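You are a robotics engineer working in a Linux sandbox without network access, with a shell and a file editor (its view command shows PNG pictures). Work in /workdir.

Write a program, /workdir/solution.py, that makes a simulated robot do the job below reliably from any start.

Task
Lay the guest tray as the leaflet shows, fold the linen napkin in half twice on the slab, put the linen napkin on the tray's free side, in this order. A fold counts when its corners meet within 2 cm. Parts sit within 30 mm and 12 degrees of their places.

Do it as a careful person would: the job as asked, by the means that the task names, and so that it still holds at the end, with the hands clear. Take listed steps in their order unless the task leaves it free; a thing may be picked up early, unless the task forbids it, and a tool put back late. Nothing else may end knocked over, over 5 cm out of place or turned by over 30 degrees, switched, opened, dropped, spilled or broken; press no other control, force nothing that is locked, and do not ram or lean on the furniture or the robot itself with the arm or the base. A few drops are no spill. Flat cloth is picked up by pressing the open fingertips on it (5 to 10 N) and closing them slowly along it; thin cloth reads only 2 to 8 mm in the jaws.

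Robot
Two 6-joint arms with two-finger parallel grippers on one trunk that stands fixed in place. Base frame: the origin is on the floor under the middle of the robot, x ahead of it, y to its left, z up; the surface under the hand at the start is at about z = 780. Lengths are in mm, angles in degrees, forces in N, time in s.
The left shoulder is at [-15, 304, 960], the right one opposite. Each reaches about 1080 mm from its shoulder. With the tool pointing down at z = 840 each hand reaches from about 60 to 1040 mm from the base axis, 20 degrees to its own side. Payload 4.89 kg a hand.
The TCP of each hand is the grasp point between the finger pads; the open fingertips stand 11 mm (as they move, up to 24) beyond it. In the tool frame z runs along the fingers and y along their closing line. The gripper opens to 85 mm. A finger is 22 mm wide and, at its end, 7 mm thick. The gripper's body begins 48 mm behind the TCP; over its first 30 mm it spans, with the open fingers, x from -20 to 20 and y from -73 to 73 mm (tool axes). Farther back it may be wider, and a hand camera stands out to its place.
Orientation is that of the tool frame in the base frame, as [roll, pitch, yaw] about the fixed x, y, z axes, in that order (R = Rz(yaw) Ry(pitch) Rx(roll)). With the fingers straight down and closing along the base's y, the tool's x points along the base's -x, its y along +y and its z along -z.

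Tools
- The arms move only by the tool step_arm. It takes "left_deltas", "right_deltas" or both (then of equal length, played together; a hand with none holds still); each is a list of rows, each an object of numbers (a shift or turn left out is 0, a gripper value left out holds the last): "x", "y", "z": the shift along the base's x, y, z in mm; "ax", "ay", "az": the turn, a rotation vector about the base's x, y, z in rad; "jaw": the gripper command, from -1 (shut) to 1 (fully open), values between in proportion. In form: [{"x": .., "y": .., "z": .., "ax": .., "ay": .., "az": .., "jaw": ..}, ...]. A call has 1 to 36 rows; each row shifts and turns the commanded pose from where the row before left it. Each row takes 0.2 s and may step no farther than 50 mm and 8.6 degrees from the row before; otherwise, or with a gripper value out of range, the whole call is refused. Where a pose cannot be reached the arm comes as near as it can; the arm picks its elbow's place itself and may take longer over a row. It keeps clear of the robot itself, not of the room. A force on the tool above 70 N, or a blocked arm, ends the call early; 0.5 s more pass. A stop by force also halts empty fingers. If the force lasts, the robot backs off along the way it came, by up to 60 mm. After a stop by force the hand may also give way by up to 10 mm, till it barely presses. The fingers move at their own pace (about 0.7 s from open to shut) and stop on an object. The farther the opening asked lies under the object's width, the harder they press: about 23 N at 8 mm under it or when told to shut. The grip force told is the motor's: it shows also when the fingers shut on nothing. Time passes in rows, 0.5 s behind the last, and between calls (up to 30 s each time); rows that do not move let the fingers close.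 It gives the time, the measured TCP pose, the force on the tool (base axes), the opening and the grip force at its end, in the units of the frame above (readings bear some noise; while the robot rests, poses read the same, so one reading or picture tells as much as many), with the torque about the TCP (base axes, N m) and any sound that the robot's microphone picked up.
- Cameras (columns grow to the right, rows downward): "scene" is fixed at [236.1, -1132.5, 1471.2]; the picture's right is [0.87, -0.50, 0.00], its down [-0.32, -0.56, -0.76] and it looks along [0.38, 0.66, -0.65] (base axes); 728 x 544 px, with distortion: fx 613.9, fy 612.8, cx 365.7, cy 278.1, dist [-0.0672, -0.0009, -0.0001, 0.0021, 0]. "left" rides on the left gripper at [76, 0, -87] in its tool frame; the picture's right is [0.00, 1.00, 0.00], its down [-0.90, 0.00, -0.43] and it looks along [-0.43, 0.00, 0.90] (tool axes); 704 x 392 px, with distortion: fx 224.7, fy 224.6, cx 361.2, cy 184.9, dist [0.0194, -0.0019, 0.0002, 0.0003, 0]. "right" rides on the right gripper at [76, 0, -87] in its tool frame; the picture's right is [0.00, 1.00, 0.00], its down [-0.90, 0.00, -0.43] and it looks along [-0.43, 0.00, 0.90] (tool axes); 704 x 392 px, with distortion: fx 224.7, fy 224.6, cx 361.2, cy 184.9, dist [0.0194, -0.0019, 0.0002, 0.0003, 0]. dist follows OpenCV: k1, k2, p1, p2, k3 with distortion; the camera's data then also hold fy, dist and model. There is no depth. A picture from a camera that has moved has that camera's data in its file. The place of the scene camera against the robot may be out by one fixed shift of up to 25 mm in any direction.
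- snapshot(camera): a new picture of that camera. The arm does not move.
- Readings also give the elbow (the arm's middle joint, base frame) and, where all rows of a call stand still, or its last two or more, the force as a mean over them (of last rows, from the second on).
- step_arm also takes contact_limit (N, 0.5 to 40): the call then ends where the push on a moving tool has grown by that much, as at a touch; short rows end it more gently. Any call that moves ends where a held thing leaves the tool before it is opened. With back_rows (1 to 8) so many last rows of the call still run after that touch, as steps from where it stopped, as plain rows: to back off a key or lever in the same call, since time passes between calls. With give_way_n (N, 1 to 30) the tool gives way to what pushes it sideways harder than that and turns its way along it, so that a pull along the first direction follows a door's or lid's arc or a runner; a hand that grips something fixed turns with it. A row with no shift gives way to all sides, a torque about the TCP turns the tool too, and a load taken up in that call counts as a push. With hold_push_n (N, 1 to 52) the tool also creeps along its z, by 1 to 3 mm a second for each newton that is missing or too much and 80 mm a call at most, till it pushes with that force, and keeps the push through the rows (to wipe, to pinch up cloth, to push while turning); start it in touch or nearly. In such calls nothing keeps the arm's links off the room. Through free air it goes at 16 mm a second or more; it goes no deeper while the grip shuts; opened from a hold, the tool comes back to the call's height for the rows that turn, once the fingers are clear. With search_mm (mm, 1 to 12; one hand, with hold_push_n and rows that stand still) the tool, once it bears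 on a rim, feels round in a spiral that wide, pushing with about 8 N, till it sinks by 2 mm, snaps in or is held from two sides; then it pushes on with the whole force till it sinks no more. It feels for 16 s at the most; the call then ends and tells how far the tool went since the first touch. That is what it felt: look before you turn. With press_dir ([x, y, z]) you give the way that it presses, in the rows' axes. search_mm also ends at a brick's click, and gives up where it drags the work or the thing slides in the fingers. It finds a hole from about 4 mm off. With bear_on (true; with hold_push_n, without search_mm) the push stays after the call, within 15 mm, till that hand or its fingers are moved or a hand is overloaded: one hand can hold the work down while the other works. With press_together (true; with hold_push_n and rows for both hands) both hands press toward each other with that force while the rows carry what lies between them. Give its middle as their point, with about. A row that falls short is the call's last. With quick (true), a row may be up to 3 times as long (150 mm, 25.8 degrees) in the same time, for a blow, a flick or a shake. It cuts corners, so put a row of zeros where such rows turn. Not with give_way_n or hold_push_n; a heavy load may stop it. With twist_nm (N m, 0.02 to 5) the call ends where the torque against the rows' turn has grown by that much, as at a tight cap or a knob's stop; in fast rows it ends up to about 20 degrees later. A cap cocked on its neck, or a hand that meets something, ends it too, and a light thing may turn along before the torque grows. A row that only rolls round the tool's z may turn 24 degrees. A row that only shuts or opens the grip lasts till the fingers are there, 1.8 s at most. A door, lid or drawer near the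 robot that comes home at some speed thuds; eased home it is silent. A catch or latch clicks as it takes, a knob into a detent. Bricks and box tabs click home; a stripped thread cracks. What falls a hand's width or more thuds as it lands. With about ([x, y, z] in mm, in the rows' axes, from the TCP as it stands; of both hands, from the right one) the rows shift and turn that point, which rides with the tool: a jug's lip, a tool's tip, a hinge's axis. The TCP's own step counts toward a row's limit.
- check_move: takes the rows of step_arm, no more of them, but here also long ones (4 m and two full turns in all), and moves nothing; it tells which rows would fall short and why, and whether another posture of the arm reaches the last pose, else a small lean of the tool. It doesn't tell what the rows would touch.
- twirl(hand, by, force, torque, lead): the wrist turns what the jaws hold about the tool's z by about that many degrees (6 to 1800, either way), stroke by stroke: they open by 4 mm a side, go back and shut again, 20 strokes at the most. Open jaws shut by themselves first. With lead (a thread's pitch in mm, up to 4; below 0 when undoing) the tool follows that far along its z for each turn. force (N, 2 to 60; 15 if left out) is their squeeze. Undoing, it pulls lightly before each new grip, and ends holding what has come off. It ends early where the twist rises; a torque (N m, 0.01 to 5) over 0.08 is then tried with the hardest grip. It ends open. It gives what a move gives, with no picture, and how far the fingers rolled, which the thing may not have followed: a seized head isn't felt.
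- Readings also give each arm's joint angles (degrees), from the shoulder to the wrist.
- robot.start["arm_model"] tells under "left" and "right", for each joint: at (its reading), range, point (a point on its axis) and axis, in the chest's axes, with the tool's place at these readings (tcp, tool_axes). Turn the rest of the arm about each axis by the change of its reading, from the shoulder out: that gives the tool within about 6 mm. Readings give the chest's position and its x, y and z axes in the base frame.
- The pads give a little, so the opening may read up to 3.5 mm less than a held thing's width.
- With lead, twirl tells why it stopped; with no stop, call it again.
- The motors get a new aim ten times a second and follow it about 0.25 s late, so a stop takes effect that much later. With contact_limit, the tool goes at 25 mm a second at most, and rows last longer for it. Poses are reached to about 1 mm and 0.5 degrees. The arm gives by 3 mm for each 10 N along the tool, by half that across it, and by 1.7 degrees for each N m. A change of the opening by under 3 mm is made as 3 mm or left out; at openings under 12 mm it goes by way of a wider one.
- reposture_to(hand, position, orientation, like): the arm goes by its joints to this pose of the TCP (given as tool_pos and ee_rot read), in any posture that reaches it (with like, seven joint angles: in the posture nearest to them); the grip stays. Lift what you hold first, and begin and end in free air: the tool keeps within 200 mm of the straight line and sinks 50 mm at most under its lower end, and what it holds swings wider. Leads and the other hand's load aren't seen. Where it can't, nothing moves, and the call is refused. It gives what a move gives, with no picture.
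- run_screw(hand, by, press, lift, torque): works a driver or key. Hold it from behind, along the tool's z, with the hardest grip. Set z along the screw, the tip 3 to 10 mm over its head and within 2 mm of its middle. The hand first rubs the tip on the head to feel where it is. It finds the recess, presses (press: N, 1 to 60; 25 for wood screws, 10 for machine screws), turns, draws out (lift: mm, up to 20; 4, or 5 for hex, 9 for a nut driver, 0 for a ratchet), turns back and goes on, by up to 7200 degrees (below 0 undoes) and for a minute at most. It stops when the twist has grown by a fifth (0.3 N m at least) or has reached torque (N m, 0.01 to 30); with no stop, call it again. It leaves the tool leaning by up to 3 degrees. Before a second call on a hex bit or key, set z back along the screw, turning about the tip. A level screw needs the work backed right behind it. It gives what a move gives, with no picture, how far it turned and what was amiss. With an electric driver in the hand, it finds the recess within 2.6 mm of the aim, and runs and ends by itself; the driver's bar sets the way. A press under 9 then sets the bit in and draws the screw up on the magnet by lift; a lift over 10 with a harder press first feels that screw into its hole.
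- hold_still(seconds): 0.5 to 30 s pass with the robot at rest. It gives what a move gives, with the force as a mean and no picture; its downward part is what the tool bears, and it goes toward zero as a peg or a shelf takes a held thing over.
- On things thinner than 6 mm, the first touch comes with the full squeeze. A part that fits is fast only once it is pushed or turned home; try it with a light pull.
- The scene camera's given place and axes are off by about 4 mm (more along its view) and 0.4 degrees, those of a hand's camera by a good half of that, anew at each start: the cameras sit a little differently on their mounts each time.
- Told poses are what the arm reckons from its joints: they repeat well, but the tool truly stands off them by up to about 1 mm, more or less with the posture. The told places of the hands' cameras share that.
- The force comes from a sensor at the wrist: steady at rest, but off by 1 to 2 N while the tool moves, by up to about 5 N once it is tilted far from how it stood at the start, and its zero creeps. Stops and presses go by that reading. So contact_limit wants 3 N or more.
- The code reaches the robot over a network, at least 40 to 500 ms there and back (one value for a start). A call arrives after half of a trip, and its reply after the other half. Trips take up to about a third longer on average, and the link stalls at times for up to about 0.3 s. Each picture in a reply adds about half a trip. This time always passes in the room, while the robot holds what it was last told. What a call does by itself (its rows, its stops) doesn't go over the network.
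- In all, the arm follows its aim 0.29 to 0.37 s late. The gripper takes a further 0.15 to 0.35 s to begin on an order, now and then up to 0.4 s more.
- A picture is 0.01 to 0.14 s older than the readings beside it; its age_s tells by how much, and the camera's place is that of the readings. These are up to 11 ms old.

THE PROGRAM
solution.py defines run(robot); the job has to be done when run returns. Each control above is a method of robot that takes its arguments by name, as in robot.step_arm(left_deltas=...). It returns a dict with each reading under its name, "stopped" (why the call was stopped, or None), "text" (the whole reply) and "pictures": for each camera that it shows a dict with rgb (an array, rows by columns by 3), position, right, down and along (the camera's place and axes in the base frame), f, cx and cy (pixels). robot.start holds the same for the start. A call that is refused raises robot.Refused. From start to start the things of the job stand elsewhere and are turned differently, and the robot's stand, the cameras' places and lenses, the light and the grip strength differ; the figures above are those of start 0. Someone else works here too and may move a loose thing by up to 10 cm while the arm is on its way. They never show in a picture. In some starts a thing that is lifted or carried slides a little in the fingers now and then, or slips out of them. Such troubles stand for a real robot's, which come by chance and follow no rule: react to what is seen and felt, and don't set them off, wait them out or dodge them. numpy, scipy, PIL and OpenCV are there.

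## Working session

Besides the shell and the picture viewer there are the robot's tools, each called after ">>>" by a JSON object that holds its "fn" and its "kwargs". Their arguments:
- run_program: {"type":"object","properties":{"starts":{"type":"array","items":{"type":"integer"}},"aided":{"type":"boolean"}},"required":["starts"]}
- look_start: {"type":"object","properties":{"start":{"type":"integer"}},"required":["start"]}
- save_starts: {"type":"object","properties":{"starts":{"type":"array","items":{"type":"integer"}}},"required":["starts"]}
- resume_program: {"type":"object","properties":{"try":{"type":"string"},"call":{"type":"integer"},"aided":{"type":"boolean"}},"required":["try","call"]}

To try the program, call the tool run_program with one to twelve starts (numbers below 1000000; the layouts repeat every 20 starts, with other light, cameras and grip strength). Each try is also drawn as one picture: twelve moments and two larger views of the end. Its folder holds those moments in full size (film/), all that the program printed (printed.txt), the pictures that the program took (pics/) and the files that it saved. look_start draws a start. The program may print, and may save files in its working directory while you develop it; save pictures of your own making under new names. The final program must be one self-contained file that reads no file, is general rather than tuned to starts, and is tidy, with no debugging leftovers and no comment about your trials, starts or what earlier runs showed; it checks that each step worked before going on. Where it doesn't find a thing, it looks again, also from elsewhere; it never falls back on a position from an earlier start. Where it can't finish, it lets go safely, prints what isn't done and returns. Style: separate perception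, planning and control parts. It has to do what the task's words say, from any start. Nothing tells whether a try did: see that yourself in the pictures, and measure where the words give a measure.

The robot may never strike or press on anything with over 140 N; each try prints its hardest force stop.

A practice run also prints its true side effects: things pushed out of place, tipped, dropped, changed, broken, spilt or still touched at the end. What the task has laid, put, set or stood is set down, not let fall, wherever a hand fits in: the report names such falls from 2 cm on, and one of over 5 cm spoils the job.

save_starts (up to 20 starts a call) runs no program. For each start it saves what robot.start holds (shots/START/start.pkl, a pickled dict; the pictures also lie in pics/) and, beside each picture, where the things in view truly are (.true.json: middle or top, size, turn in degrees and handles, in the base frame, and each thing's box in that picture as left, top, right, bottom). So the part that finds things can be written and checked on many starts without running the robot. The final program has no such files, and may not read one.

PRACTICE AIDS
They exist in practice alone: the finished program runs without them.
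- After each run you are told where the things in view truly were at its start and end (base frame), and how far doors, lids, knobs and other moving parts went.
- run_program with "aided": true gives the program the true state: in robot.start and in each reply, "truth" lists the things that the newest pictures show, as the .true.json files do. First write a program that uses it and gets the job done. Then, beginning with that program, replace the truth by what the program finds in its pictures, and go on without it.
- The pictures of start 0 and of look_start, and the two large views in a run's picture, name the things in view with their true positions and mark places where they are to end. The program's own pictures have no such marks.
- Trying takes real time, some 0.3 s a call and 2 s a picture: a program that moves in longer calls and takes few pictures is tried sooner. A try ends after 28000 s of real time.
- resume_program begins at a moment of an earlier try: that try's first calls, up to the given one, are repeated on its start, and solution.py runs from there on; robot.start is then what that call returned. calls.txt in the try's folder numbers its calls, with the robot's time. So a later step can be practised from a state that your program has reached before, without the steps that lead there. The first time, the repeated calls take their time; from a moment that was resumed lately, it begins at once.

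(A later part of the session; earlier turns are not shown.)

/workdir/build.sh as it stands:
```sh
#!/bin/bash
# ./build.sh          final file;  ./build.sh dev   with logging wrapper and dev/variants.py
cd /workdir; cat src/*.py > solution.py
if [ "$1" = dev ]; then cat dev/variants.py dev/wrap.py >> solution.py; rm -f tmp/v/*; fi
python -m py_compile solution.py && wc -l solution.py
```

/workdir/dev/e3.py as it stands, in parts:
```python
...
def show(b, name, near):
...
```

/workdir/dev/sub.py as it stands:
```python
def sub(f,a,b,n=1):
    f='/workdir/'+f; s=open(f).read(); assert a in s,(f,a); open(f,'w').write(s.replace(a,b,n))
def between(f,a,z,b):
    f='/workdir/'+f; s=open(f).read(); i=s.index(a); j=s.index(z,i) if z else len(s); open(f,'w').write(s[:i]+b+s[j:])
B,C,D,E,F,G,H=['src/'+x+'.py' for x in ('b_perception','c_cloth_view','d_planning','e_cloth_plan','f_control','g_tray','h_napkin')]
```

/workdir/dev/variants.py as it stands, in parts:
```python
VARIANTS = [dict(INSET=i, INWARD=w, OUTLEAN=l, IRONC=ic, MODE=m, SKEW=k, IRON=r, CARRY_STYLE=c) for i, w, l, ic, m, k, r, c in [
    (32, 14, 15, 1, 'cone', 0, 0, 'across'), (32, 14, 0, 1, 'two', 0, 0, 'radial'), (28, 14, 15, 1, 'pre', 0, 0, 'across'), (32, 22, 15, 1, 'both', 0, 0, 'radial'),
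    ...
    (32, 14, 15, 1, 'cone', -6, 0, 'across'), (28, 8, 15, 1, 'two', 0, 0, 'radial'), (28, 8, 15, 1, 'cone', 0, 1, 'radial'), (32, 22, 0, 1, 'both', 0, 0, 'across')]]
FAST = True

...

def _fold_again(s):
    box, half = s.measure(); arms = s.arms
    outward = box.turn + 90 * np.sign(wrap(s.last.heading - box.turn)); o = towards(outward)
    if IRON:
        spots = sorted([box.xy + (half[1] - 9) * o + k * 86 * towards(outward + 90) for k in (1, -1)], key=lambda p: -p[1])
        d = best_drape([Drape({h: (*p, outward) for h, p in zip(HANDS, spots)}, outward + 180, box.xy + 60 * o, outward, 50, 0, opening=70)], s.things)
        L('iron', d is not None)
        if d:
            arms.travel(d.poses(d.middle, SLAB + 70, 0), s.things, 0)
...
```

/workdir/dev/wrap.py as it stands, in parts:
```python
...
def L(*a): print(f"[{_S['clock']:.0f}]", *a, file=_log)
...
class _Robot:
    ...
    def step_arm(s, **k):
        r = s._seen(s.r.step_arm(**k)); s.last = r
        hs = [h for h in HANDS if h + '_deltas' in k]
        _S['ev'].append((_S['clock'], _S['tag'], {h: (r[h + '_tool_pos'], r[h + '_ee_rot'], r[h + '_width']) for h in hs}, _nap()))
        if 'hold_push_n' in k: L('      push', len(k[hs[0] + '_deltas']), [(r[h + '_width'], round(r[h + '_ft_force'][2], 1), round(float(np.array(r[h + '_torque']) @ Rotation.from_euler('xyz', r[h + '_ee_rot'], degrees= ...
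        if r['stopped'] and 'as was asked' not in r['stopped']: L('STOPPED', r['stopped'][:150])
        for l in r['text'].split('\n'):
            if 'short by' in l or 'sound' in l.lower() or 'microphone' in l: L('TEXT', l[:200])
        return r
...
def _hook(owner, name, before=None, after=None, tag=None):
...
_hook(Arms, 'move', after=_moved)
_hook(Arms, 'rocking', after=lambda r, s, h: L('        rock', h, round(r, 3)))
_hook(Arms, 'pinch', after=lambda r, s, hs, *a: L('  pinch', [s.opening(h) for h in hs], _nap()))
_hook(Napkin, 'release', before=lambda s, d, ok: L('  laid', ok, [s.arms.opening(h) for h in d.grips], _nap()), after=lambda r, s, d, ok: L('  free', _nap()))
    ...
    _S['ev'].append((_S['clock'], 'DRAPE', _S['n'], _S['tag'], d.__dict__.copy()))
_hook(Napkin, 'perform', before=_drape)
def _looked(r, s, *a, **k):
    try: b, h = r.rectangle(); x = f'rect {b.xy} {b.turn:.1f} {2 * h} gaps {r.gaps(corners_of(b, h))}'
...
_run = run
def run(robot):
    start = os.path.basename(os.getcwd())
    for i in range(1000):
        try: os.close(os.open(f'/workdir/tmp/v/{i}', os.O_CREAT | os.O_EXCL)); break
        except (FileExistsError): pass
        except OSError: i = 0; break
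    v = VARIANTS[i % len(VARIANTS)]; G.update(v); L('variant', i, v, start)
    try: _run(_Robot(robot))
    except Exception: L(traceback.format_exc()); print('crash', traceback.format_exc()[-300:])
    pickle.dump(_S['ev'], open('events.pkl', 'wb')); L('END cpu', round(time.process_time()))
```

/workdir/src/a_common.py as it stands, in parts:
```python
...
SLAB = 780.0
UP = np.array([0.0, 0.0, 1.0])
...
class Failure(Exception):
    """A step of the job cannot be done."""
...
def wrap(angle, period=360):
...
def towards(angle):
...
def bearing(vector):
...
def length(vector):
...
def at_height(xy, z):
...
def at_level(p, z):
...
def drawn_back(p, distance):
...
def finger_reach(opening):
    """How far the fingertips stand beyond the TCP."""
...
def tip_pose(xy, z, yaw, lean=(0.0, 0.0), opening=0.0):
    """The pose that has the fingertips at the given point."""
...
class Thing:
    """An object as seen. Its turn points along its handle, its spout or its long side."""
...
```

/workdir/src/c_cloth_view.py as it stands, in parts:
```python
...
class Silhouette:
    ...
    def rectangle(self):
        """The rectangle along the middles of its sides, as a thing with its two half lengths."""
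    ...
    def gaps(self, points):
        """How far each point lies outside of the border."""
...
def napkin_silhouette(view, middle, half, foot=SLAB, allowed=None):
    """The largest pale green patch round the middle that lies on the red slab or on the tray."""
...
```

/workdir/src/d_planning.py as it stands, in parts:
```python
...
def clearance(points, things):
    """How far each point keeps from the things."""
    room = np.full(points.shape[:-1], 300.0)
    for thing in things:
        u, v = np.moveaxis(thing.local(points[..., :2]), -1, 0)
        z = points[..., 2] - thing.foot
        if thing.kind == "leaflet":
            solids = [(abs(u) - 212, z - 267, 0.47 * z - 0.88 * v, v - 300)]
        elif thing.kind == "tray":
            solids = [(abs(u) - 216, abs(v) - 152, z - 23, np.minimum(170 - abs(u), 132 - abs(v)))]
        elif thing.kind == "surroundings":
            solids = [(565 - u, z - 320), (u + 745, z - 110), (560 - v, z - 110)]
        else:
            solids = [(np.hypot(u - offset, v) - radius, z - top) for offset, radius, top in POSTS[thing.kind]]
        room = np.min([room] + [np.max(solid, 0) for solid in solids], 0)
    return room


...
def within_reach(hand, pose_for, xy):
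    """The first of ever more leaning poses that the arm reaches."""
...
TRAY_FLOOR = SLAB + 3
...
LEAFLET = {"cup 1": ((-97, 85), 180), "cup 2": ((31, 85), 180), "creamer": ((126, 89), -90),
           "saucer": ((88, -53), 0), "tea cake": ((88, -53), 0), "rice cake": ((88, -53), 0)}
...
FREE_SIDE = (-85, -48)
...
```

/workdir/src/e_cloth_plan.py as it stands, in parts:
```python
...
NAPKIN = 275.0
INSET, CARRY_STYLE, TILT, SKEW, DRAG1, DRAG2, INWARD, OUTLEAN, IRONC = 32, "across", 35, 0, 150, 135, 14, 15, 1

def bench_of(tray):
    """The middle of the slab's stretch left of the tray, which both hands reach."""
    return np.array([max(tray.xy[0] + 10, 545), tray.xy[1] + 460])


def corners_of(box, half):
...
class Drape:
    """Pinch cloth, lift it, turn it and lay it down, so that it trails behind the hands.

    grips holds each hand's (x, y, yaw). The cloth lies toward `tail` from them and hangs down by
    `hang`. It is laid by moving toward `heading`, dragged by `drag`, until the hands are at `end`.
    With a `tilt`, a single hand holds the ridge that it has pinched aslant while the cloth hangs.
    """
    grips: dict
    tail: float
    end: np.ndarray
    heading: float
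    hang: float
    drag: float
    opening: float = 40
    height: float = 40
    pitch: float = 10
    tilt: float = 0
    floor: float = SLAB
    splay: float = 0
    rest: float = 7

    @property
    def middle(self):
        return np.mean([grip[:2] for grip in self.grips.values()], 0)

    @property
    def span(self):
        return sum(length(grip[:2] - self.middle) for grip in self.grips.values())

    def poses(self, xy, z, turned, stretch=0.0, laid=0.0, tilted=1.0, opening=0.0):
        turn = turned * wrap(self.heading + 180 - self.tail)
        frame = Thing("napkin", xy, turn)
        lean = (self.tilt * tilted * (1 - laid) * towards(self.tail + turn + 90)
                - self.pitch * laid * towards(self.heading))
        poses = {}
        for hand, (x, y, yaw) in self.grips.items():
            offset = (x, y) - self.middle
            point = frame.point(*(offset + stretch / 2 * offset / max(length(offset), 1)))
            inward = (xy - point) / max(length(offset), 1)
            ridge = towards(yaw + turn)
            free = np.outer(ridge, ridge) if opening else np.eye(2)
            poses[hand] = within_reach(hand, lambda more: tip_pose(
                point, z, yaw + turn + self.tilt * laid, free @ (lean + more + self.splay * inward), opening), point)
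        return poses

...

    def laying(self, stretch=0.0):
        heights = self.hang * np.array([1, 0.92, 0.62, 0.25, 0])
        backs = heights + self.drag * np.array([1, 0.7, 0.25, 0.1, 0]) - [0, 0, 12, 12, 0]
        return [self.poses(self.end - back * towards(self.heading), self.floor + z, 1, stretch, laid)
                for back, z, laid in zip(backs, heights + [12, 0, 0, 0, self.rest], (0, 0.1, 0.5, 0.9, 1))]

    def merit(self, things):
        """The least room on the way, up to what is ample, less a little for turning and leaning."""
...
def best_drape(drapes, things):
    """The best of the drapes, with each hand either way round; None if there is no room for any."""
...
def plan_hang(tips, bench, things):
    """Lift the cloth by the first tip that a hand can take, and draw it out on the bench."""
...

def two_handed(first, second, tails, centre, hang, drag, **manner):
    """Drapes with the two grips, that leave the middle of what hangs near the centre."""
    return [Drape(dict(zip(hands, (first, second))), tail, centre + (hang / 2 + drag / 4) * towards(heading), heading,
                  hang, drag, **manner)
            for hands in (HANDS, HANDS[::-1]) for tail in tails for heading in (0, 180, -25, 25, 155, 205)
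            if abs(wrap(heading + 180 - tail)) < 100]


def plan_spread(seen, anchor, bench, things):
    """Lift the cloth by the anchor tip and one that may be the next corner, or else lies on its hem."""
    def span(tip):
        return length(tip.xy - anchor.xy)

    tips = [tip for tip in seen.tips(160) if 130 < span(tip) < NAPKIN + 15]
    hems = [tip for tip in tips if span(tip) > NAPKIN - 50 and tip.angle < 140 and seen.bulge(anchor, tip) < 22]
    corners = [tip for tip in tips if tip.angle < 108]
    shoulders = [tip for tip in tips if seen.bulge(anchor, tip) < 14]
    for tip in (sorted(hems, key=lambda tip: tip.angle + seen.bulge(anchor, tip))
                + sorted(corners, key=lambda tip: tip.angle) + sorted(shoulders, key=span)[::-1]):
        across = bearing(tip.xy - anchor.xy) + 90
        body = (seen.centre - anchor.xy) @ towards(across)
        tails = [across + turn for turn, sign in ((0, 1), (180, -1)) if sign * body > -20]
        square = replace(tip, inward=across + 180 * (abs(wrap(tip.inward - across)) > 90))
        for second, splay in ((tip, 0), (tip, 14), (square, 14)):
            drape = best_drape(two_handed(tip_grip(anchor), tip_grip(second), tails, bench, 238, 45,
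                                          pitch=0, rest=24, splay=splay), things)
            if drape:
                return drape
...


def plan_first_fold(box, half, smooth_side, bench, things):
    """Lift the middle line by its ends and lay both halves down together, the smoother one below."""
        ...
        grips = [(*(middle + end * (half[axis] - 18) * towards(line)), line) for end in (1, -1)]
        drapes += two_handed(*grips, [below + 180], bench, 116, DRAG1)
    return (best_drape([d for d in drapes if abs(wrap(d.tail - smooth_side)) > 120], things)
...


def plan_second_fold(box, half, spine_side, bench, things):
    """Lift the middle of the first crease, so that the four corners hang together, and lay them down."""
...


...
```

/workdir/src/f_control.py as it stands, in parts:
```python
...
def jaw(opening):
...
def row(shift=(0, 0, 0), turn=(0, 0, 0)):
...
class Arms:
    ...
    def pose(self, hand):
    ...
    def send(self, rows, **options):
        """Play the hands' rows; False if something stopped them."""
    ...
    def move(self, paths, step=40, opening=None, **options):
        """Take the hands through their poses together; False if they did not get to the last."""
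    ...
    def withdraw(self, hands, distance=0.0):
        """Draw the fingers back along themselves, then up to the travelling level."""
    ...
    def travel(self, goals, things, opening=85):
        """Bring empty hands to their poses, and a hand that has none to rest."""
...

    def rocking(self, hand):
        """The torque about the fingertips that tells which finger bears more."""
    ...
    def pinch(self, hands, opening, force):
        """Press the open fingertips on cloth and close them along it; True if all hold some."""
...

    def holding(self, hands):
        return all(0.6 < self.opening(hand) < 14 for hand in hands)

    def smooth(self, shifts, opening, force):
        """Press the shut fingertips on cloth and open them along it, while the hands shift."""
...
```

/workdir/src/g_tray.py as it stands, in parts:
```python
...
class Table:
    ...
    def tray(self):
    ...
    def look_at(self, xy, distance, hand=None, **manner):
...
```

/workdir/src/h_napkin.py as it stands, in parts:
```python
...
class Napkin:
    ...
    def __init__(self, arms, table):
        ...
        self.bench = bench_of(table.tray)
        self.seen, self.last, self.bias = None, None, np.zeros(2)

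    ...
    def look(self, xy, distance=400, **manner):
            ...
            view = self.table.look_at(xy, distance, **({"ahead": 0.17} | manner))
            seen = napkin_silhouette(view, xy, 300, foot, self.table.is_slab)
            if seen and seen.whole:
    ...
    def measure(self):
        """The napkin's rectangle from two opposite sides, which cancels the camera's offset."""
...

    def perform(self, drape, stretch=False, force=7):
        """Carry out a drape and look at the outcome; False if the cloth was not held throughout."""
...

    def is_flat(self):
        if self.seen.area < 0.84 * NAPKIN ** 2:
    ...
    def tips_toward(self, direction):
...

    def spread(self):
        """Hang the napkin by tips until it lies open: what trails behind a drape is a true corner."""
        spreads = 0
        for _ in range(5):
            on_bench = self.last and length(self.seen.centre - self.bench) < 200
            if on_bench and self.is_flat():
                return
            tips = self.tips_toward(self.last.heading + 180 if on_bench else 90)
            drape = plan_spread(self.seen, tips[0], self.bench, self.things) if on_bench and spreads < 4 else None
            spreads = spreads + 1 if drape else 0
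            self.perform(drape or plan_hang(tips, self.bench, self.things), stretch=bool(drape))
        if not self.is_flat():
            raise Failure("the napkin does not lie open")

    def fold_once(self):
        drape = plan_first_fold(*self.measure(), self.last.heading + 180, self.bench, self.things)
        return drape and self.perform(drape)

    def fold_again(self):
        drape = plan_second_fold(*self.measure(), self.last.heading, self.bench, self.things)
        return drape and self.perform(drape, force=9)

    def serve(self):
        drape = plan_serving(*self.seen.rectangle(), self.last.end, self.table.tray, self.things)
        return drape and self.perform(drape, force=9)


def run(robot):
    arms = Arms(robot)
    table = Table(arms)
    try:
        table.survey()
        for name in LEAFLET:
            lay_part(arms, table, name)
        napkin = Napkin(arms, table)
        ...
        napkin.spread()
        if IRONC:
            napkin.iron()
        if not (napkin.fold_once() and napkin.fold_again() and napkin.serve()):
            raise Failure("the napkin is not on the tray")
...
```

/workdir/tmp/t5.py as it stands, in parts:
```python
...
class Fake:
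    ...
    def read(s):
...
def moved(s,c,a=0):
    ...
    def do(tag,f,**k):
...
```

```bash
cd /workdir && python - <<'EOF'
exec(open('dev/sub.py').read())
# ---- control
between(F,'    def rocking(','    def holding(','''    def pinch(self, shifts, opening, force):
        """Press the open fingertips on cloth, shift them and close them along it; True if all hold some."""
        openings = [*np.linspace(opening, 15, 1 + int(opening / 7))[1:], 0]
        self.send({hand: [row()] * 5 for hand in shifts}, hold_push_n=force)
        self.send({hand: [row(at_height(shift / 3, 0.0))] * 3 + [{"jaw": jaw(w)} for w in openings]
                   for hand, shift in shifts.items()}, hold_push_n=force)
        self.send({hand: [dict(row(0.33 * force * UP), jaw=jaw(0))] + [row()] * 2 for hand in shifts})
        return self.holding(shifts)

''')
between(F,'    def smooth(',None,'''    def smooth(self, shifts, first, last, force):
        """Press the fingertips on cloth and open them along it, while the hands shift."""
        openings = np.linspace(first + 14, last, int((last - first) / 7))
        self.send({hand: [row()] * 3 + [dict(row(at_height(shift / len(openings), 0.0)), jaw=jaw(w)) for w in openings]
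                   + [row()] * 4 for hand, shift in shifts.items()}, hold_push_n=force)


''')
# ---- plan
sub(E,'INSET, CARRY_STYLE, TILT, SKEW, DRAG1, DRAG2, INWARD, OUTLEAN, IRONC = 32, "across", 35, 0, 150, 135, 14, 15, 1',
      'INSET, INWARD, FLIP, DRAG1, DRAG2, OPEN2, OFFSET2, CARRY = 26, 9, 1, 150, 110, 82, 8, (0, 32, 70)')
sub(E,'max(tray.xy[0] + 10, 545)','max(tray.xy[0] + 35, 545)')
sub(E,'''    With a `tilt`, a single hand holds the ridge that it has pinched aslant while the cloth hangs.
''','')
sub(E,'    tilt: float = 0\n','')
sub(E,'    rest: float = 7\n','    rest: float = 7\n    force: float = 8\n')
between(E,'    def poses(self, xy','    def laying(','''    def poses(self, xy, z, turned, stretch=0.0, laid=0.0, opening=0.0):
        turn = turned * wrap(self.heading + 180 - self.tail)
        frame, poses = Thing("napkin", xy, turn), {}
        for hand, (x, y, yaw) in self.grips.items():
            offset = (x, y) - self.middle
            point = frame.point(*(offset + stretch / 2 * offset / max(length(offset), 1)))
            lean = self.splay * (xy - point) / max(length(offset), 1) - self.pitch * laid * towards(self.heading)
            ridge = towards(yaw + turn)
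            free = np.outer(ridge, ridge) if opening else np.eye(2)
            poses[hand] = within_reach(hand, lambda more: tip_pose(point, z, yaw + turn, free @ (lean + more), opening), point)
        return poses

    def hover(self, z):
        return self.poses(self.middle, z, 0, opening=self.opening)

    def slackening(self):
        """Shifts that give the hands enough slack between them for their inner fingers to gather."""
        shifts = {}
        for hand, (x, y, yaw) in self.grips.items():
            inward = (self.middle - (x, y)) / max(self.span / 2, 1)
            shifts[hand] = 0.6 * self.opening * abs(inward @ towards(yaw + 90)) * inward * (self.span > 170)
        return shifts

    def lifting(self, stretch=0.0):
        top = self.floor + self.hang + self.height
        start = self.end - (self.hang + self.drag + 20) * towards(self.heading)
        return [self.poses(self.middle, SLAB + 60, 0, stretch)] + [
            self.poses(self.middle + (start - self.middle) * share, top, share, stretch) for share in (0, 0.33, 0.67, 1)]

''')
between(E,'def two_handed(','def plan_spread(','''def two_handed(first, second, tails, centre, hang, drag, **manner):
    """Drapes with the two grips, that leave the middle of what hangs near the centre."""
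    return [Drape(dict(zip(hands, (first, second))), tail, centre + (hang / 2 - 15) * towards(heading) + (drag / 4, 0),
                  heading, hang, drag, **manner)
            for hands in (HANDS, HANDS[::-1]) for tail in tails for heading in (0, 180, -25, 25, 155, 205)
            if abs(wrap(heading + 180 - tail)) < 100]


''')
sub(E,'def plan_spread(seen, anchor, bench, things):','def plan_spread(seen, anchor, bench, things, over=False):')
sub(E,'tails = [across + turn for turn, sign in ((0, 1), (180, -1)) if sign * body > -20]','tails = [across + turn + 180 * over for turn, sign in ((0, 1), (180, -1)) if sign * body > -20]')
between(E,'def plan_second_fold(',None,'''def plan_second_fold(box, half, bench, things):
    """Lift the strip by the ends of its short middle line, and lay both halves down together."""
    drapes = []
    for tail in (box.turn, box.turn + 180):
        middle = box.xy + OFFSET2 * towards(tail)
        grips = [(*(middle + end * (half[1] - 14) * towards(tail + 90)), tail + 90) for end in (1, -1)]
        drapes += two_handed(*grips, [tail], bench, 95, DRAG2, opening=OPEN2, splay=13, pitch=15, force=9)
    return best_drape(drapes, things)


def plan_stroke(corner, inward, inset, things):
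    """Where a hand puts its fingertips down to open them along a corner's diagonal."""
    grip = (*(corner + inset * towards(inward)), inward + 90)
    return best_drape([Drape({hand: grip}, inward, corner + 80 * towards(inward), inward + 180, 20, 0, opening=70)
                       for hand in HANDS], things)


def plan_serving(box, half, closed, tray, things):
    """Lift the folded napkin by its closed corner and lay it along the free side's diagonal."""
    corner = min(corners_of(box, half), key=lambda xy: length(xy - closed))
    tail = bearing(box.xy - corner)
    yaw, inset, opening = CARRY
    grip = (*(corner + inset * towards(tail)), tail + yaw)
    reach = length(box.xy - corner)
    return best_drape([Drape({hand: grip}, tail, tray.point(*FREE_SIDE) + (reach - inset - 6) * towards(heading), heading,
                             2 * reach - inset - 5, 40, opening=opening, height=85, floor=TRAY_FLOOR, force=9)
                       for hand in HANDS for heading in [tray.turn + 45]], things)


''')
# ---- job
between(H,'    def perform(','    def is_flat(','''    def perform(self, drape, stretch=False):
        """Carry out a drape and look at the outcome; False if the cloth was not held throughout."""
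        arms, hands = self.arms, list(drape.grips)

        def follow(way, **options):
            return arms.move({hand: [poses[hand] for poses in way] for hand in hands}, **options)

        arms.travel(drape.hover(SLAB + 70), self.things, drape.opening)
        follow([drape.hover(SLAB + 5)], step=20)
        held = arms.pinch(drape.slackening(), drape.opening, drape.force)
        more = stretch * np.clip(170 - drape.span, -35, 0)
        if held:
            held = follow(drape.lifting(more)[:1], step=20) and arms.holding(hands)
            if held:
                held = follow(drape.lifting(more)[1:], step=30) and arms.holding(hands)
            else:
                follow([drape.poses(drape.middle, SLAB + 8, 0)], step=20)
        if held and stretch:
            follow(drape.lifting(345 - drape.span)[-1:], step=1.6, contact_limit=3.5)
            tips = [drawn_back(arms.pose(hand), -finger_reach(0))[:2] for hand in hands]
            more = length(tips[0] - tips[1]) - drape.span - 8
            follow(drape.lifting(more)[-1:])
        aloft = any(arms.holding([hand]) and arms.pose(hand)[2] > SLAB + 60 for hand in hands)
        if aloft:
            follow(drape.laying(more), step=22)
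            held = held and arms.holding(hands)
        self.release(drape, aloft and held)
        self.last = drape if aloft else self.last
        self.look(drape.end - drape.hang / 2 * towards(drape.heading) if aloft else self.seen.centre)
        return held

    def release(self, drape, laid):
        """Let go; a held tip is set down moving inward and stroked out, so that it is not tucked under."""
        arms, hands = self.arms, list(drape.grips)
        if laid and drape.rest > 10:
            paths, shifts = {}, {}
            for hand in hands:
                p = arms.pose(hand)
                tip, closing = drawn_back(p, -finger_reach(0))[:2], towards(p[3] + 90)
                outward = towards(bearing(tip - drape.end + drape.hang / 2 * towards(drape.heading)))
                out = closing * np.clip(1.5 * (closing @ outward), -1, 1)
                lean = towards(p[3]) * (towards(p[3]) @ p[4:])
                paths[hand] = [tip_pose(tip - INWARD * back * out, SLAB + z, p[3], lean) for back, z in ((0, 18), (1, 5))]
                shifts[hand] = (25 + INWARD) * out
            arms.move(paths, step=6)
            arms.smooth(shifts, 0, 50, 5)
        else:
            arms.grip(hands, 30)
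        arms.withdraw(hands, 35)

    def stroke(self, corner, inward, inset, opening):
        drape = plan_stroke(corner, inward, inset, self.things)
        if drape:
            (hand, above), = drape.poses(drape.middle, SLAB + 70, 0, opening=opening + 1).items()
            self.arms.travel({hand: above}, self.things, opening)
            self.arms.move({hand: [at_level(above, above[2] - 62)]}, step=20)
            self.arms.smooth({hand: 10 * towards(inward + 180)}, opening, 70, 5)
            self.arms.withdraw([hand], 30)

    def blunt_corners(self, limit):
        corners = corners_of(*self.seen.rectangle())
        return corners[self.seen.gaps(corners) > limit]

    def iron(self):
        """Stroke curled corners out; True if all of them then show."""
        for inset, opening, limit in ((52, 0, 7), (40, 26, 9), (35, 0, 9)):
            corners, middle = self.blunt_corners(limit), self.seen.centre
            for corner in corners:
                self.stroke(corner, bearing(middle - corner), inset, opening)
            if len(corners):
                self.look(middle)
        return self.is_flat() and not len(self.blunt_corners(12))

''')
between(H,'    def spread(','def run(','''    def spread(self):
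        """Hang the napkin by tips until it lies open: what trails behind a drape is a true corner."""
        spreads = 0
        for _ in range(7):
            on_bench = self.last and length(self.seen.centre - self.bench) < 200
            flat = on_bench and self.is_flat()
            if flat and self.iron():
                return
            tips = self.tips_toward(self.last.heading + 180 if on_bench else 90)
            drape = plan_spread(self.seen, tips[0], self.bench, self.things, flat and FLIP) if on_bench and spreads < 4 else None
            spreads = spreads + 1 if drape else 0
            self.perform(drape or plan_hang(tips, self.bench, self.things), stretch=bool(drape))
        if not self.is_flat():
            raise Failure("the napkin does not lie open")

    def fold_once(self):
        drape = plan_first_fold(*self.measure(), self.last.heading + 180, self.bench, self.things)
        return drape and self.perform(drape)

    def fold_again(self):
        crease = towards(self.last.heading)
        drape = plan_second_fold(*self.measure(), self.bench, self.things)
        if not drape or not self.perform(drape):
            return False
        hand = max(drape.grips, key=lambda hand: drape.grips[hand][:2] @ crease)
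        self.closed = drape.poses(drape.end, SLAB, 1)[hand][:2] + 25 * towards(drape.heading)
        return True

    def serve(self):
        drape = plan_serving(*self.seen.rectangle(), self.closed, self.table.tray, self.things)
        return drape and self.perform(drape)


''')
sub(H,'''        if IRONC:
            napkin.iron()
''','')
sub(H,'self.seen, self.last, self.bias = None, None, np.zeros(2)','self.seen, self.last, self.closed = None, None, None')
sub(H,'seen = napkin_silhouette(view, xy, 300, foot, self.table.is_slab)','seen = napkin_silhouette(view, xy, 300, foot, self.table.is_slab if foot == SLAB else self.table.on_tray)')
# ---- dev
between('dev/variants.py','VARIANTS =','FAST = True','''VARIANTS = [dict(INSET=i, INWARD=w, FLIP=f, OPEN2=o, OFFSET2=k, CARRY=c) for i, w, f, o, k, c in [
    (24, 8, 1, 82, 8, (0, 32, 70)), (27, 10, 0, 70, 8, (0, 24, 44)), (24, 12, 0, 60, 8, (90, 12, 50)), (27, 6, 1, 82, 8, (90, 20, 44)),
    (24, 8, 0, 70, 8, (0, 32, 70)), (27, 10, 1, 60, 8, (0, 24, 44)), (24, 12, 1, 82, 8, (90, 12, 50)), (27, 6, 0, 70, 8, (90, 20, 44)),
    (24, 4, 1, 60, 8, (0, 32, 70)), (27, 14, 0, 82, 8, (0, 24, 44)), (21, 8, 0, 70, 8, (90, 12, 50)), (21, 4, 1, 60, 8, (90, 20, 44))]]
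''')
between('dev/variants.py','def _fold_again(',None,'''def _closeup(name):
    f = getattr(Napkin, name)
    def g(s):
        r = f(s)
        if r:
            _S['tag'] = 'close ' + name
            s.table.look_at(s.seen.centre, 190, ahead=0.1)
        return r
    setattr(Napkin, name, g)
_closeup('fold_again'); _closeup('serve')
''')
sub('dev/wrap.py',"_hook(Arms, 'rocking', after=lambda r, s, h: L('        rock', h, round(r, 3)))\n","")
sub('dev/wrap.py',"[(r[h + '_width'], round(r[h + '_ft_force'][2], 1), round(float(np.array(r[h + '_torque']) @ Rotation.from_euler('xyz', r[h + '_ee_rot'], degrees=True).as_matrix()[:, 0]), 3)) for h in hs]","[(r[h + '_width'], round(r[h + '_ft_force'][2], 1)) for h in hs]")
sub('dev/wrap.py',"_hook(Napkin, 'perform', before=_drape)","_hook(Napkin, 'perform', before=_drape)\n_hook(Napkin, 'stroke', before=lambda s, c, i, n, o: L('  stroke', c, n, o))")
EOF
./build.sh dev; cat tmp/t5.py
```

```text
1430 solution.py
exec(open('dev/pt.py').read()); exec(''.join(open(f'src/{n}').read() for n in ('d_planning.py','e_cloth_plan.py','f_control.py','g_tray.py','h_napkin.py')))
class Fake:
    class Refused(Exception): pass
    def __init__(s):
        s.p={h:[resting_pose(h)[:3],tool_axes(resting_pose(h)),85,0.] for h in HANDS}; s.start=s.read(); s.t=0
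    def read(s):
        r={'stopped':None}
        for h,(p,R,w,y) in s.p.items():
            r|={h+'_tool_pos':p.copy(),h+'_ee_rot':Rotation.from_matrix(R).as_euler('xyz',degrees=True),h+'_width':max(w,2),h+'_torque':np.zeros(3),h+'_ft_force':np.zeros(3),h+'_joint angles':[0]*6+[y*SIDES[h]]}
        return r
    def step_arm(s,**k):
        for h in HANDS:
            rows=k.get(h+'_deltas',[]); assert len(rows)<=36
            for r in rows[:12 if 'contact_limit' in k else 99]:
                d=np.array([r.get(c,0) for c in 'xyz']); a=np.array([r.get(c,0) for c in ('ax','ay','az')]); assert length(d)<=50 and length(a)<=0.15,(d,a)
                s.p[h][0]=s.p[h][0]+d; s.p[h][1]=Rotation.from_rotvec(a).as_matrix()@s.p[h][1]; s.p[h][3]+=np.degrees(a[2])
                if 'jaw' in r: s.p[h][2]=(r['jaw']+1)*42.5
        s.t+=0.5+0.2*max(len(k.get(h+'_deltas',[])) for h in HANDS)
        return s.read()|({'stopped':'x'} if 'contact_limit' in k else {})
def sil(f):
    v,T=load(f); c=np.array([t for t in T if t['name']=='linen napkin'][0]['centre'][:2]); return napkin_silhouette(v,c,300)
def moved(s,c,a=0):
    fr=Thing('',np.array(c,float),a); return Silhouette(np.array([fr.point(*p) for p in s.border-s.centre]),s.area,fr.xy,True)
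def ok(f):
    try: load(f); return True
    except KeyError: return False
F=[f for f in sorted(glob.glob('runs/01[015]*/p*.pkl'))[:8]+sorted(glob.glob('runs/039*/p*.pkl')) if ok(f)]
kite,_,tri,flat,_,_,rect,sq=[sil(f) for f in F]
if rect.area<sq.area: rect,sq=sq,rect
heap=sil(glob.glob('runs/040_start23/p011*')[0])
for txy in ((400,-260),(500,-210),(603,-409),(400,-410),(603,-210)):
    rb=Fake(); arms=Arms(rb); tb=Table(arms); tray=tb.known['tray']=Thing('tray',np.array(txy,float),-90)
    tb.known['leaflet']=Thing('leaflet',tray.point(-100,278),-90)
    for n,(uv,t) in LEAFLET.items(): tb.known[n]=Thing(n.rstrip(' 12'),tray.point(*uv),-90+t,783)
    N=Napkin(arms,tb); N.look=lambda *a,**k:None; B=N.bench; print('tray',txy)
    def do(tag,f,**k):
        t0=time.time(); d=f(); t1=time.time()-t0
        if not d: print('   ',tag,'NONE'); return
        t=rb.t; N.perform(d,**k); print('   ',tag,{h:np.round(g).tolist() for h,g in d.grips.items()},'head',d.heading,'end',d.end,np.array(d.merit(N.things)),'cpu %.1f %.1f sim %.0f'%(t1,time.time()-t0-t1,rb.t-t)); return d
    N.seen=moved(heap,tray.xy+(-50,-420)); d=do('hang',lambda:plan_hang(N.tips_toward(90),B,N.things))
    d0=d; N.seen=moved(kite,d.end-160*towards(125),-72); d=do('diag',lambda:plan_spread(N.seen,N.tips_toward(305)[0],B,N.things),stretch=True)
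    d=d or replace(d0,heading=0); N.seen=moved(tri,d.end-60*towards(d.heading),d.heading+180); d=do('edge',lambda:plan_spread(N.seen,N.tips_toward(d.heading+180)[0],B,N.things),stretch=True)
    N.seen=moved(flat,B,d.heading); print('    flat',N.is_flat()); d=do('f1',lambda:plan_first_fold(*N.seen.rectangle(),d.heading+180,B,N.things))
    N.seen=moved(rect,B,d.heading-10); d=do('f2',lambda:plan_second_fold(*N.seen.rectangle(),d.heading,B,N.things),force=9)
    N.seen=moved(sq,d.end+(0,93),-12); d=do('serve',lambda:plan_serving(*N.seen.rectangle(),d.end,tray,N.things),force=9)
```

```bash
cd /workdir && python - <<'EOF'
exec(open('dev/sub.py').read())
sub('tmp/t5.py',"plan_second_fold(*N.seen.rectangle(),d.heading,B,N.things),force=9)","plan_second_fold(*N.seen.rectangle(),B,N.things))")
sub('tmp/t5.py',"N.seen=moved(sq,d.end+(0,93),-12); d=do('serve',lambda:plan_serving(*N.seen.rectangle(),d.end,tray,N.things),force=9)","N.seen=moved(sq,d.end-50*towards(d.heading),d.heading); [do('serve',lambda:plan_serving(*N.seen.rectangle(),d.end+(0,k),tray,N.things)) for k in (70,-70) for globals()['CARRY'] in ((0,32,70),(90,12,50))]; N.seen=moved(flat,B,0); N.iron()")
EOF
python tmp/t5.py 2>&1 | cut -c1-200
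```

```text
tray (400, -260)
    hang {'right': [379.0, -587.0, -1.0]} head 125 end [445. 285.] [20.  18.8] cpu 0.1 0.1 sim 29
    diag NONE
    edge {'left': [291.0, 276.0, -86.0], 'right': [413.0, 137.0, 44.0]} head 180 end [452.2 200. ] [18.5 10.1] cpu 0.5 0.2 sim 35
    flat True
    f1 {'left': [537.0, 313.0, -87.0], 'right': [547.0, 88.0, -87.0]} head 25 end [621.5 218.2] [20.  13.8] cpu 0.8 0.2 sim 20
    f2 {'right': [494.0, 184.0, 25.0], 'left': [589.0, 229.0, -155.0]} head 0 end [605. 200.] [20.   1.8] cpu 1.3 0.2 sim 20
    serve {'left': [618.0, 212.0, 11.0]} head -45 end [ 394.1 -217.1] [20.  17.9] cpu 0.1 0.1 sim 25
    serve {'left': [638.0, 216.0, -79.0]} head -45 end [ 408.3 -231.3] [14.  10.8] cpu 0.1 0.1 sim 23
    serve {'left': [568.0, 135.0, -78.0]} head -45 end [ 394.1 -217.1] [20.  17.6] cpu 0.1 0.1 sim 23
    serve {'right': [572.0, 116.0, 12.0]} head -45 end [ 408.3 -231.3] [14.  12.7] cpu 0.1 0.1 sim 24
tray (500, -210)
    hang {'right': [479.0, -537.0, -1.0]} head 125 end [445. 335.] [14.6 13.4] cpu 0.1 0.1 sim 29
    diag NONE
    edge {'right': [291.0, 326.0, -86.0], 'left': [445.0, 467.0, -60.0]} head 180 end [452.2 250. ] [19.6 15.4] cpu 1.2 0.2 sim 36
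    flat True
    f1 {'left': [537.0, 363.0, -87.0], 'right': [547.0, 138.0, -87.0]} head 0 end [625.5 250. ] [20. 17.] cpu 0.9 0.2 sim 19
    f2 {'left': [492.0, 257.0, 0.0], 'right': [597.0, 258.0, 180.0]} head 180 end [540. 250.] [16.6  0.1] cpu 1.3 0.3 sim 25
    serve {'left': [577.0, 315.0, 102.0]} head -45 end [ 494.1 -167.1] [20.  13.4] cpu 0.1 0.1 sim 27
    serve {'left': [573.0, 334.0, 12.0]} head -45 end [ 508.3 -181.3] [14.   8.9] cpu 0.1 0.1 sim 24
    serve {'right': [527.0, 238.0, 11.0]} head -45 end [ 494.1 -167.1] [20.  15.7] cpu 0.1 0.1 sim 25
    serve {'left': [507.0, 234.0, -79.0]} head -45 end [ 508.3 -181.3] [14.   8.6] cpu 0.1 0.1 sim 24
tray (603, -409)
    hang {'right': [582.0, -736.0, -1.0]} head 125 end [538. 136.] [20.  18.8] cpu 0.1 0.1 sim 30
    diag NONE
    edge {'left': [384.0, 127.0, -86.0], 'right': [506.0, -12.0, 44.0]} head 205 end [555.   7.] [19.1 13.7] cpu 0.9 0.2 sim 34
    flat True
    f1 {'left': [583.0, 151.0, -62.0], 'right': [687.0, -50.0, -62.0]} head 0 end [718.5  51. ] [20. 17.] cpu 0.9 0.2 sim 20
    f2 {'right': [585.0, 58.0, 0.0], 'left': [690.0, 59.0, -180.0]} head 0 end [698.  51.] [20.  1.] cpu 1.3 0.1 sim 21
    serve {'right': [711.0, 63.0, 11.0]} head -45 end [ 597.1 -366.1] [20.  17.9] cpu 0.1 0.1 sim 23
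    serve {'left': [731.0, 67.0, -79.0]} head -45 end [ 611.3 -380.3] [20.  16.8] cpu 0.1 0.1 sim 23
    serve {'right': [661.0, -14.0, -78.0]} head -45 end [ 597.1 -366.1] [20.  17.6] cpu 0.1 0.1 sim 25
    serve {'left': [665.0, -33.0, 12.0]} head -45 end [ 611.3 -380.3] [20.  18.7] cpu 0.1 0.1 sim 23
tray (400, -410)
    hang {'right': [379.0, -737.0, -1.0]} head 125 end [445. 135.] [20.  18.8] cpu 0.1 0.1 sim 30
    diag NONE
    edge {'left': [291.0, 126.0, -86.0], 'right': [413.0, -13.0, 44.0]} head 180 end [452.2  50. ] [20.  16.3] cpu 0.8 0.2 sim 36
    flat True
    f1 {'left': [537.0, 163.0, -87.0], 'right': [547.0, -62.0, -87.0]} head 25 end [621.5  68.2] [20.  13.8] cpu 0.8 0.2 sim 20
    f2 {'right': [494.0, 34.0, 25.0], 'left': [589.0, 79.0, -155.0]} head 0 end [605.  50.] [20.   1.8] cpu 0.8 0.1 sim 20
    serve {'left': [618.0, 62.0, 11.0]} head -45 end [ 394.1 -367.1] [20.  17.9] cpu 0.1 0.1 sim 24
    serve {'left': [638.0, 66.0, -79.0]} head -45 end [ 408.3 -381.3] [19.3 16.1] cpu 0.1 0.1 sim 23
    serve {'left': [568.0, -15.0, -78.0]} head -45 end [ 394.1 -367.1] [20.  17.6] cpu 0.1 0.1 sim 22
    serve {'left': [572.0, -34.0, 12.0]} head -45 end [ 408.3 -381.3] [19.3 18. ] cpu 0.1 0.1 sim 22
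tray (603, -210)
    hang {'right': [582.0, -537.0, -1.0]} head 125 end [538. 335.] [13.8 12.6] cpu 0.1 0.1 sim 30
    diag NONE
    edge {'left': [384.0, 326.0, -86.0], 'right': [506.0, 187.0, 44.0]} head 180 end [545.2 250. ] [12.8  9. ] cpu 0.5 0.2 sim 35
    flat True
    f1 {'left': [630.0, 363.0, -87.0], 'right': [640.0, 138.0, -87.0]} head 0 end [718.5 250. ] [20. 17.] cpu 0.9 0.2 sim 20
    f2 NONE
Traceback (most recent call last):
  File "/workdir/tmp/t5.py", line 45, in <module>
    N.seen=moved(sq,d.end-50*towards(d.heading),d.heading); [do('serve',lambda:plan_serving(*N.seen.rectangle(),d.end+(0,k),tray,N.things)) for k in (70,-70) for globals()['CARRY'] in ((0,32,70),(90,1
                    ^^^^^
AttributeError: 'NoneType' object has no attribute 'end'
```

```bash
cd /workdir && cat > tmp/t13.py <<'EOF'
exec(open('dev/pt.py').read()); exec(''.join(open(f'src/{n}').read() for n in ('d_planning.py','e_cloth_plan.py')))
half=np.array([137,68.])
for txy in ((400,-210),(500,-210),(603,-210),(603,-409),(400,-410)):
    tray=Thing('tray',np.array(txy,float),-90); things=[tray,replace(tray,kind='surroundings'),Thing('leaflet',tray.point(-100,278),-90)]+[Thing(n.rstrip(' 12'),tray.point(*uv),-90+t,783) for n,(uv,t) in LEAFLET.items()]
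    B=bench_of(tray); out=[]
    for turn in (65,90,115):
      for dx in (-20,25):
        box=Thing('n',B+(dx,0),turn); r=[]
        for splay in (13,18,24):
            drapes=[]
            for tail in (box.turn, box.turn + 180):
                middle = box.xy + 8 * towards(tail)
                grips = [(*(middle + end * (half[1] - 14) * towards(tail + 90)), tail + 90) for end in (1, -1)]
                drapes += two_handed(*grips, [tail], B, 95, 110, opening=82, splay=splay, pitch=15, force=9)
            d=best_drape(drapes,things); r.append((round(d.merit(things)[0]),d.heading) if d else None)
        print(txy,turn,dx,r)
EOF
python tmp/t13.py
```

```text
(400, -210) 65 -20 [(20, 0), (20, 0), (20, 0)]
(400, -210) 65 25 [(16, 0), (20, 0), (16, 0)]
(400, -210) 90 -20 [(19, 0), (13, 0), (20, 0)]
(400, -210) 90 25 [(17, 0), (18, 0), (20, 0)]
(400, -210) 115 -20 [(20, 0), (20, 0), (20, 0)]
(400, -210) 115 25 [(20, 0), (20, 0), (20, 0)]
(500, -210) 65 -20 [(20, 0), (20, 0), (20, 0)]
(500, -210) 65 25 [(16, 0), (20, 180), (16, 0)]
(500, -210) 90 -20 [(19, 0), (13, 0), (20, 0)]
(500, -210) 90 25 [(17, 0), (20, 180), (19, 180)]
(500, -210) 115 -20 [(20, 0), (19, 25), (19, 205)]
(500, -210) 115 25 [(20, 0), (20, 0), (20, 0)]
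(603, -210) 65 -20 [(12, 180), (12, 180), (13, 0)]
(603, -210) 65 25 [(4, 0), None, None]
(603, -210) 90 -20 [(1, 0), (14, 0), (19, 0)]
(603, -210) 90 25 [None, (13, 0), (20, 0)]
(603, -210) 115 -20 [(20, 0), (20, 0), (20, 0)]
(603, -210) 115 25 [(20, 0), (20, 0), (20, 0)]
(603, -409) 65 -20 [(12, 180), (12, 180), (12, 180)]
(603, -409) 65 25 [(12, 180), (12, 180), (12, 180)]
(603, -409) 90 -20 [(12, 180), (12, 180), (12, 180)]
(603, -409) 90 25 [(12, 180), (12, 0), (12, 0)]
(603, -409) 115 -20 [(12, 0), (12, 0), (12, 0)]
(603, -409) 115 25 [(12, 0), (12, 180), (12, 0)]
(400, -410) 65 -20 [(12, 0), (12, 0), (12, 0)]
(400, -410) 65 25 [(12, 0), (12, 0), (12, 0)]
(400, -410) 90 -20 [(12, 0), (12, 0), (12, 0)]
(400, -410) 90 25 [(12, 0), (12, 0), (12, 0)]
(400, -410) 115 -20 [(12, 0), (12, 0), (12, 0)]
(400, -410) 115 25 [(12, 0), (12, 0), (12, 0)]
```

```bash
cd /workdir && python - <<'EOF'
exec(open('dev/sub.py').read())
sub(E,'''        drapes += two_handed(*grips, [tail], bench, 95, DRAG2, opening=OPEN2, splay=13, pitch=15, force=9)
    return best_drape(drapes, things)''','''        drapes += two_handed(*grips, [tail], bench, 95, DRAG2, opening=OPEN2, splay=13, pitch=15, force=9)
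    return best_drape(drapes, things) or best_drape([replace(drape, splay=21) for drape in drapes], things)''')
sub(E,'for heading in (0, 180, -25, 25, 155, 205)','for heading in headings')
sub(E,'def two_handed(first, second, tails, centre, hang, drag, **manner):','def two_handed(first, second, tails, centre, hang, drag, headings=(0, 180, -25, 25, 155, 205), **manner):')
sub(E,'bench, 116, DRAG1)','bench, 116, DRAG1, (0, 180, 25, 205))')
EOF
./build.sh dev; python tmp/t5.py 2>&1 | grep -c NONE
```

```text
1430 solution.py
5
```

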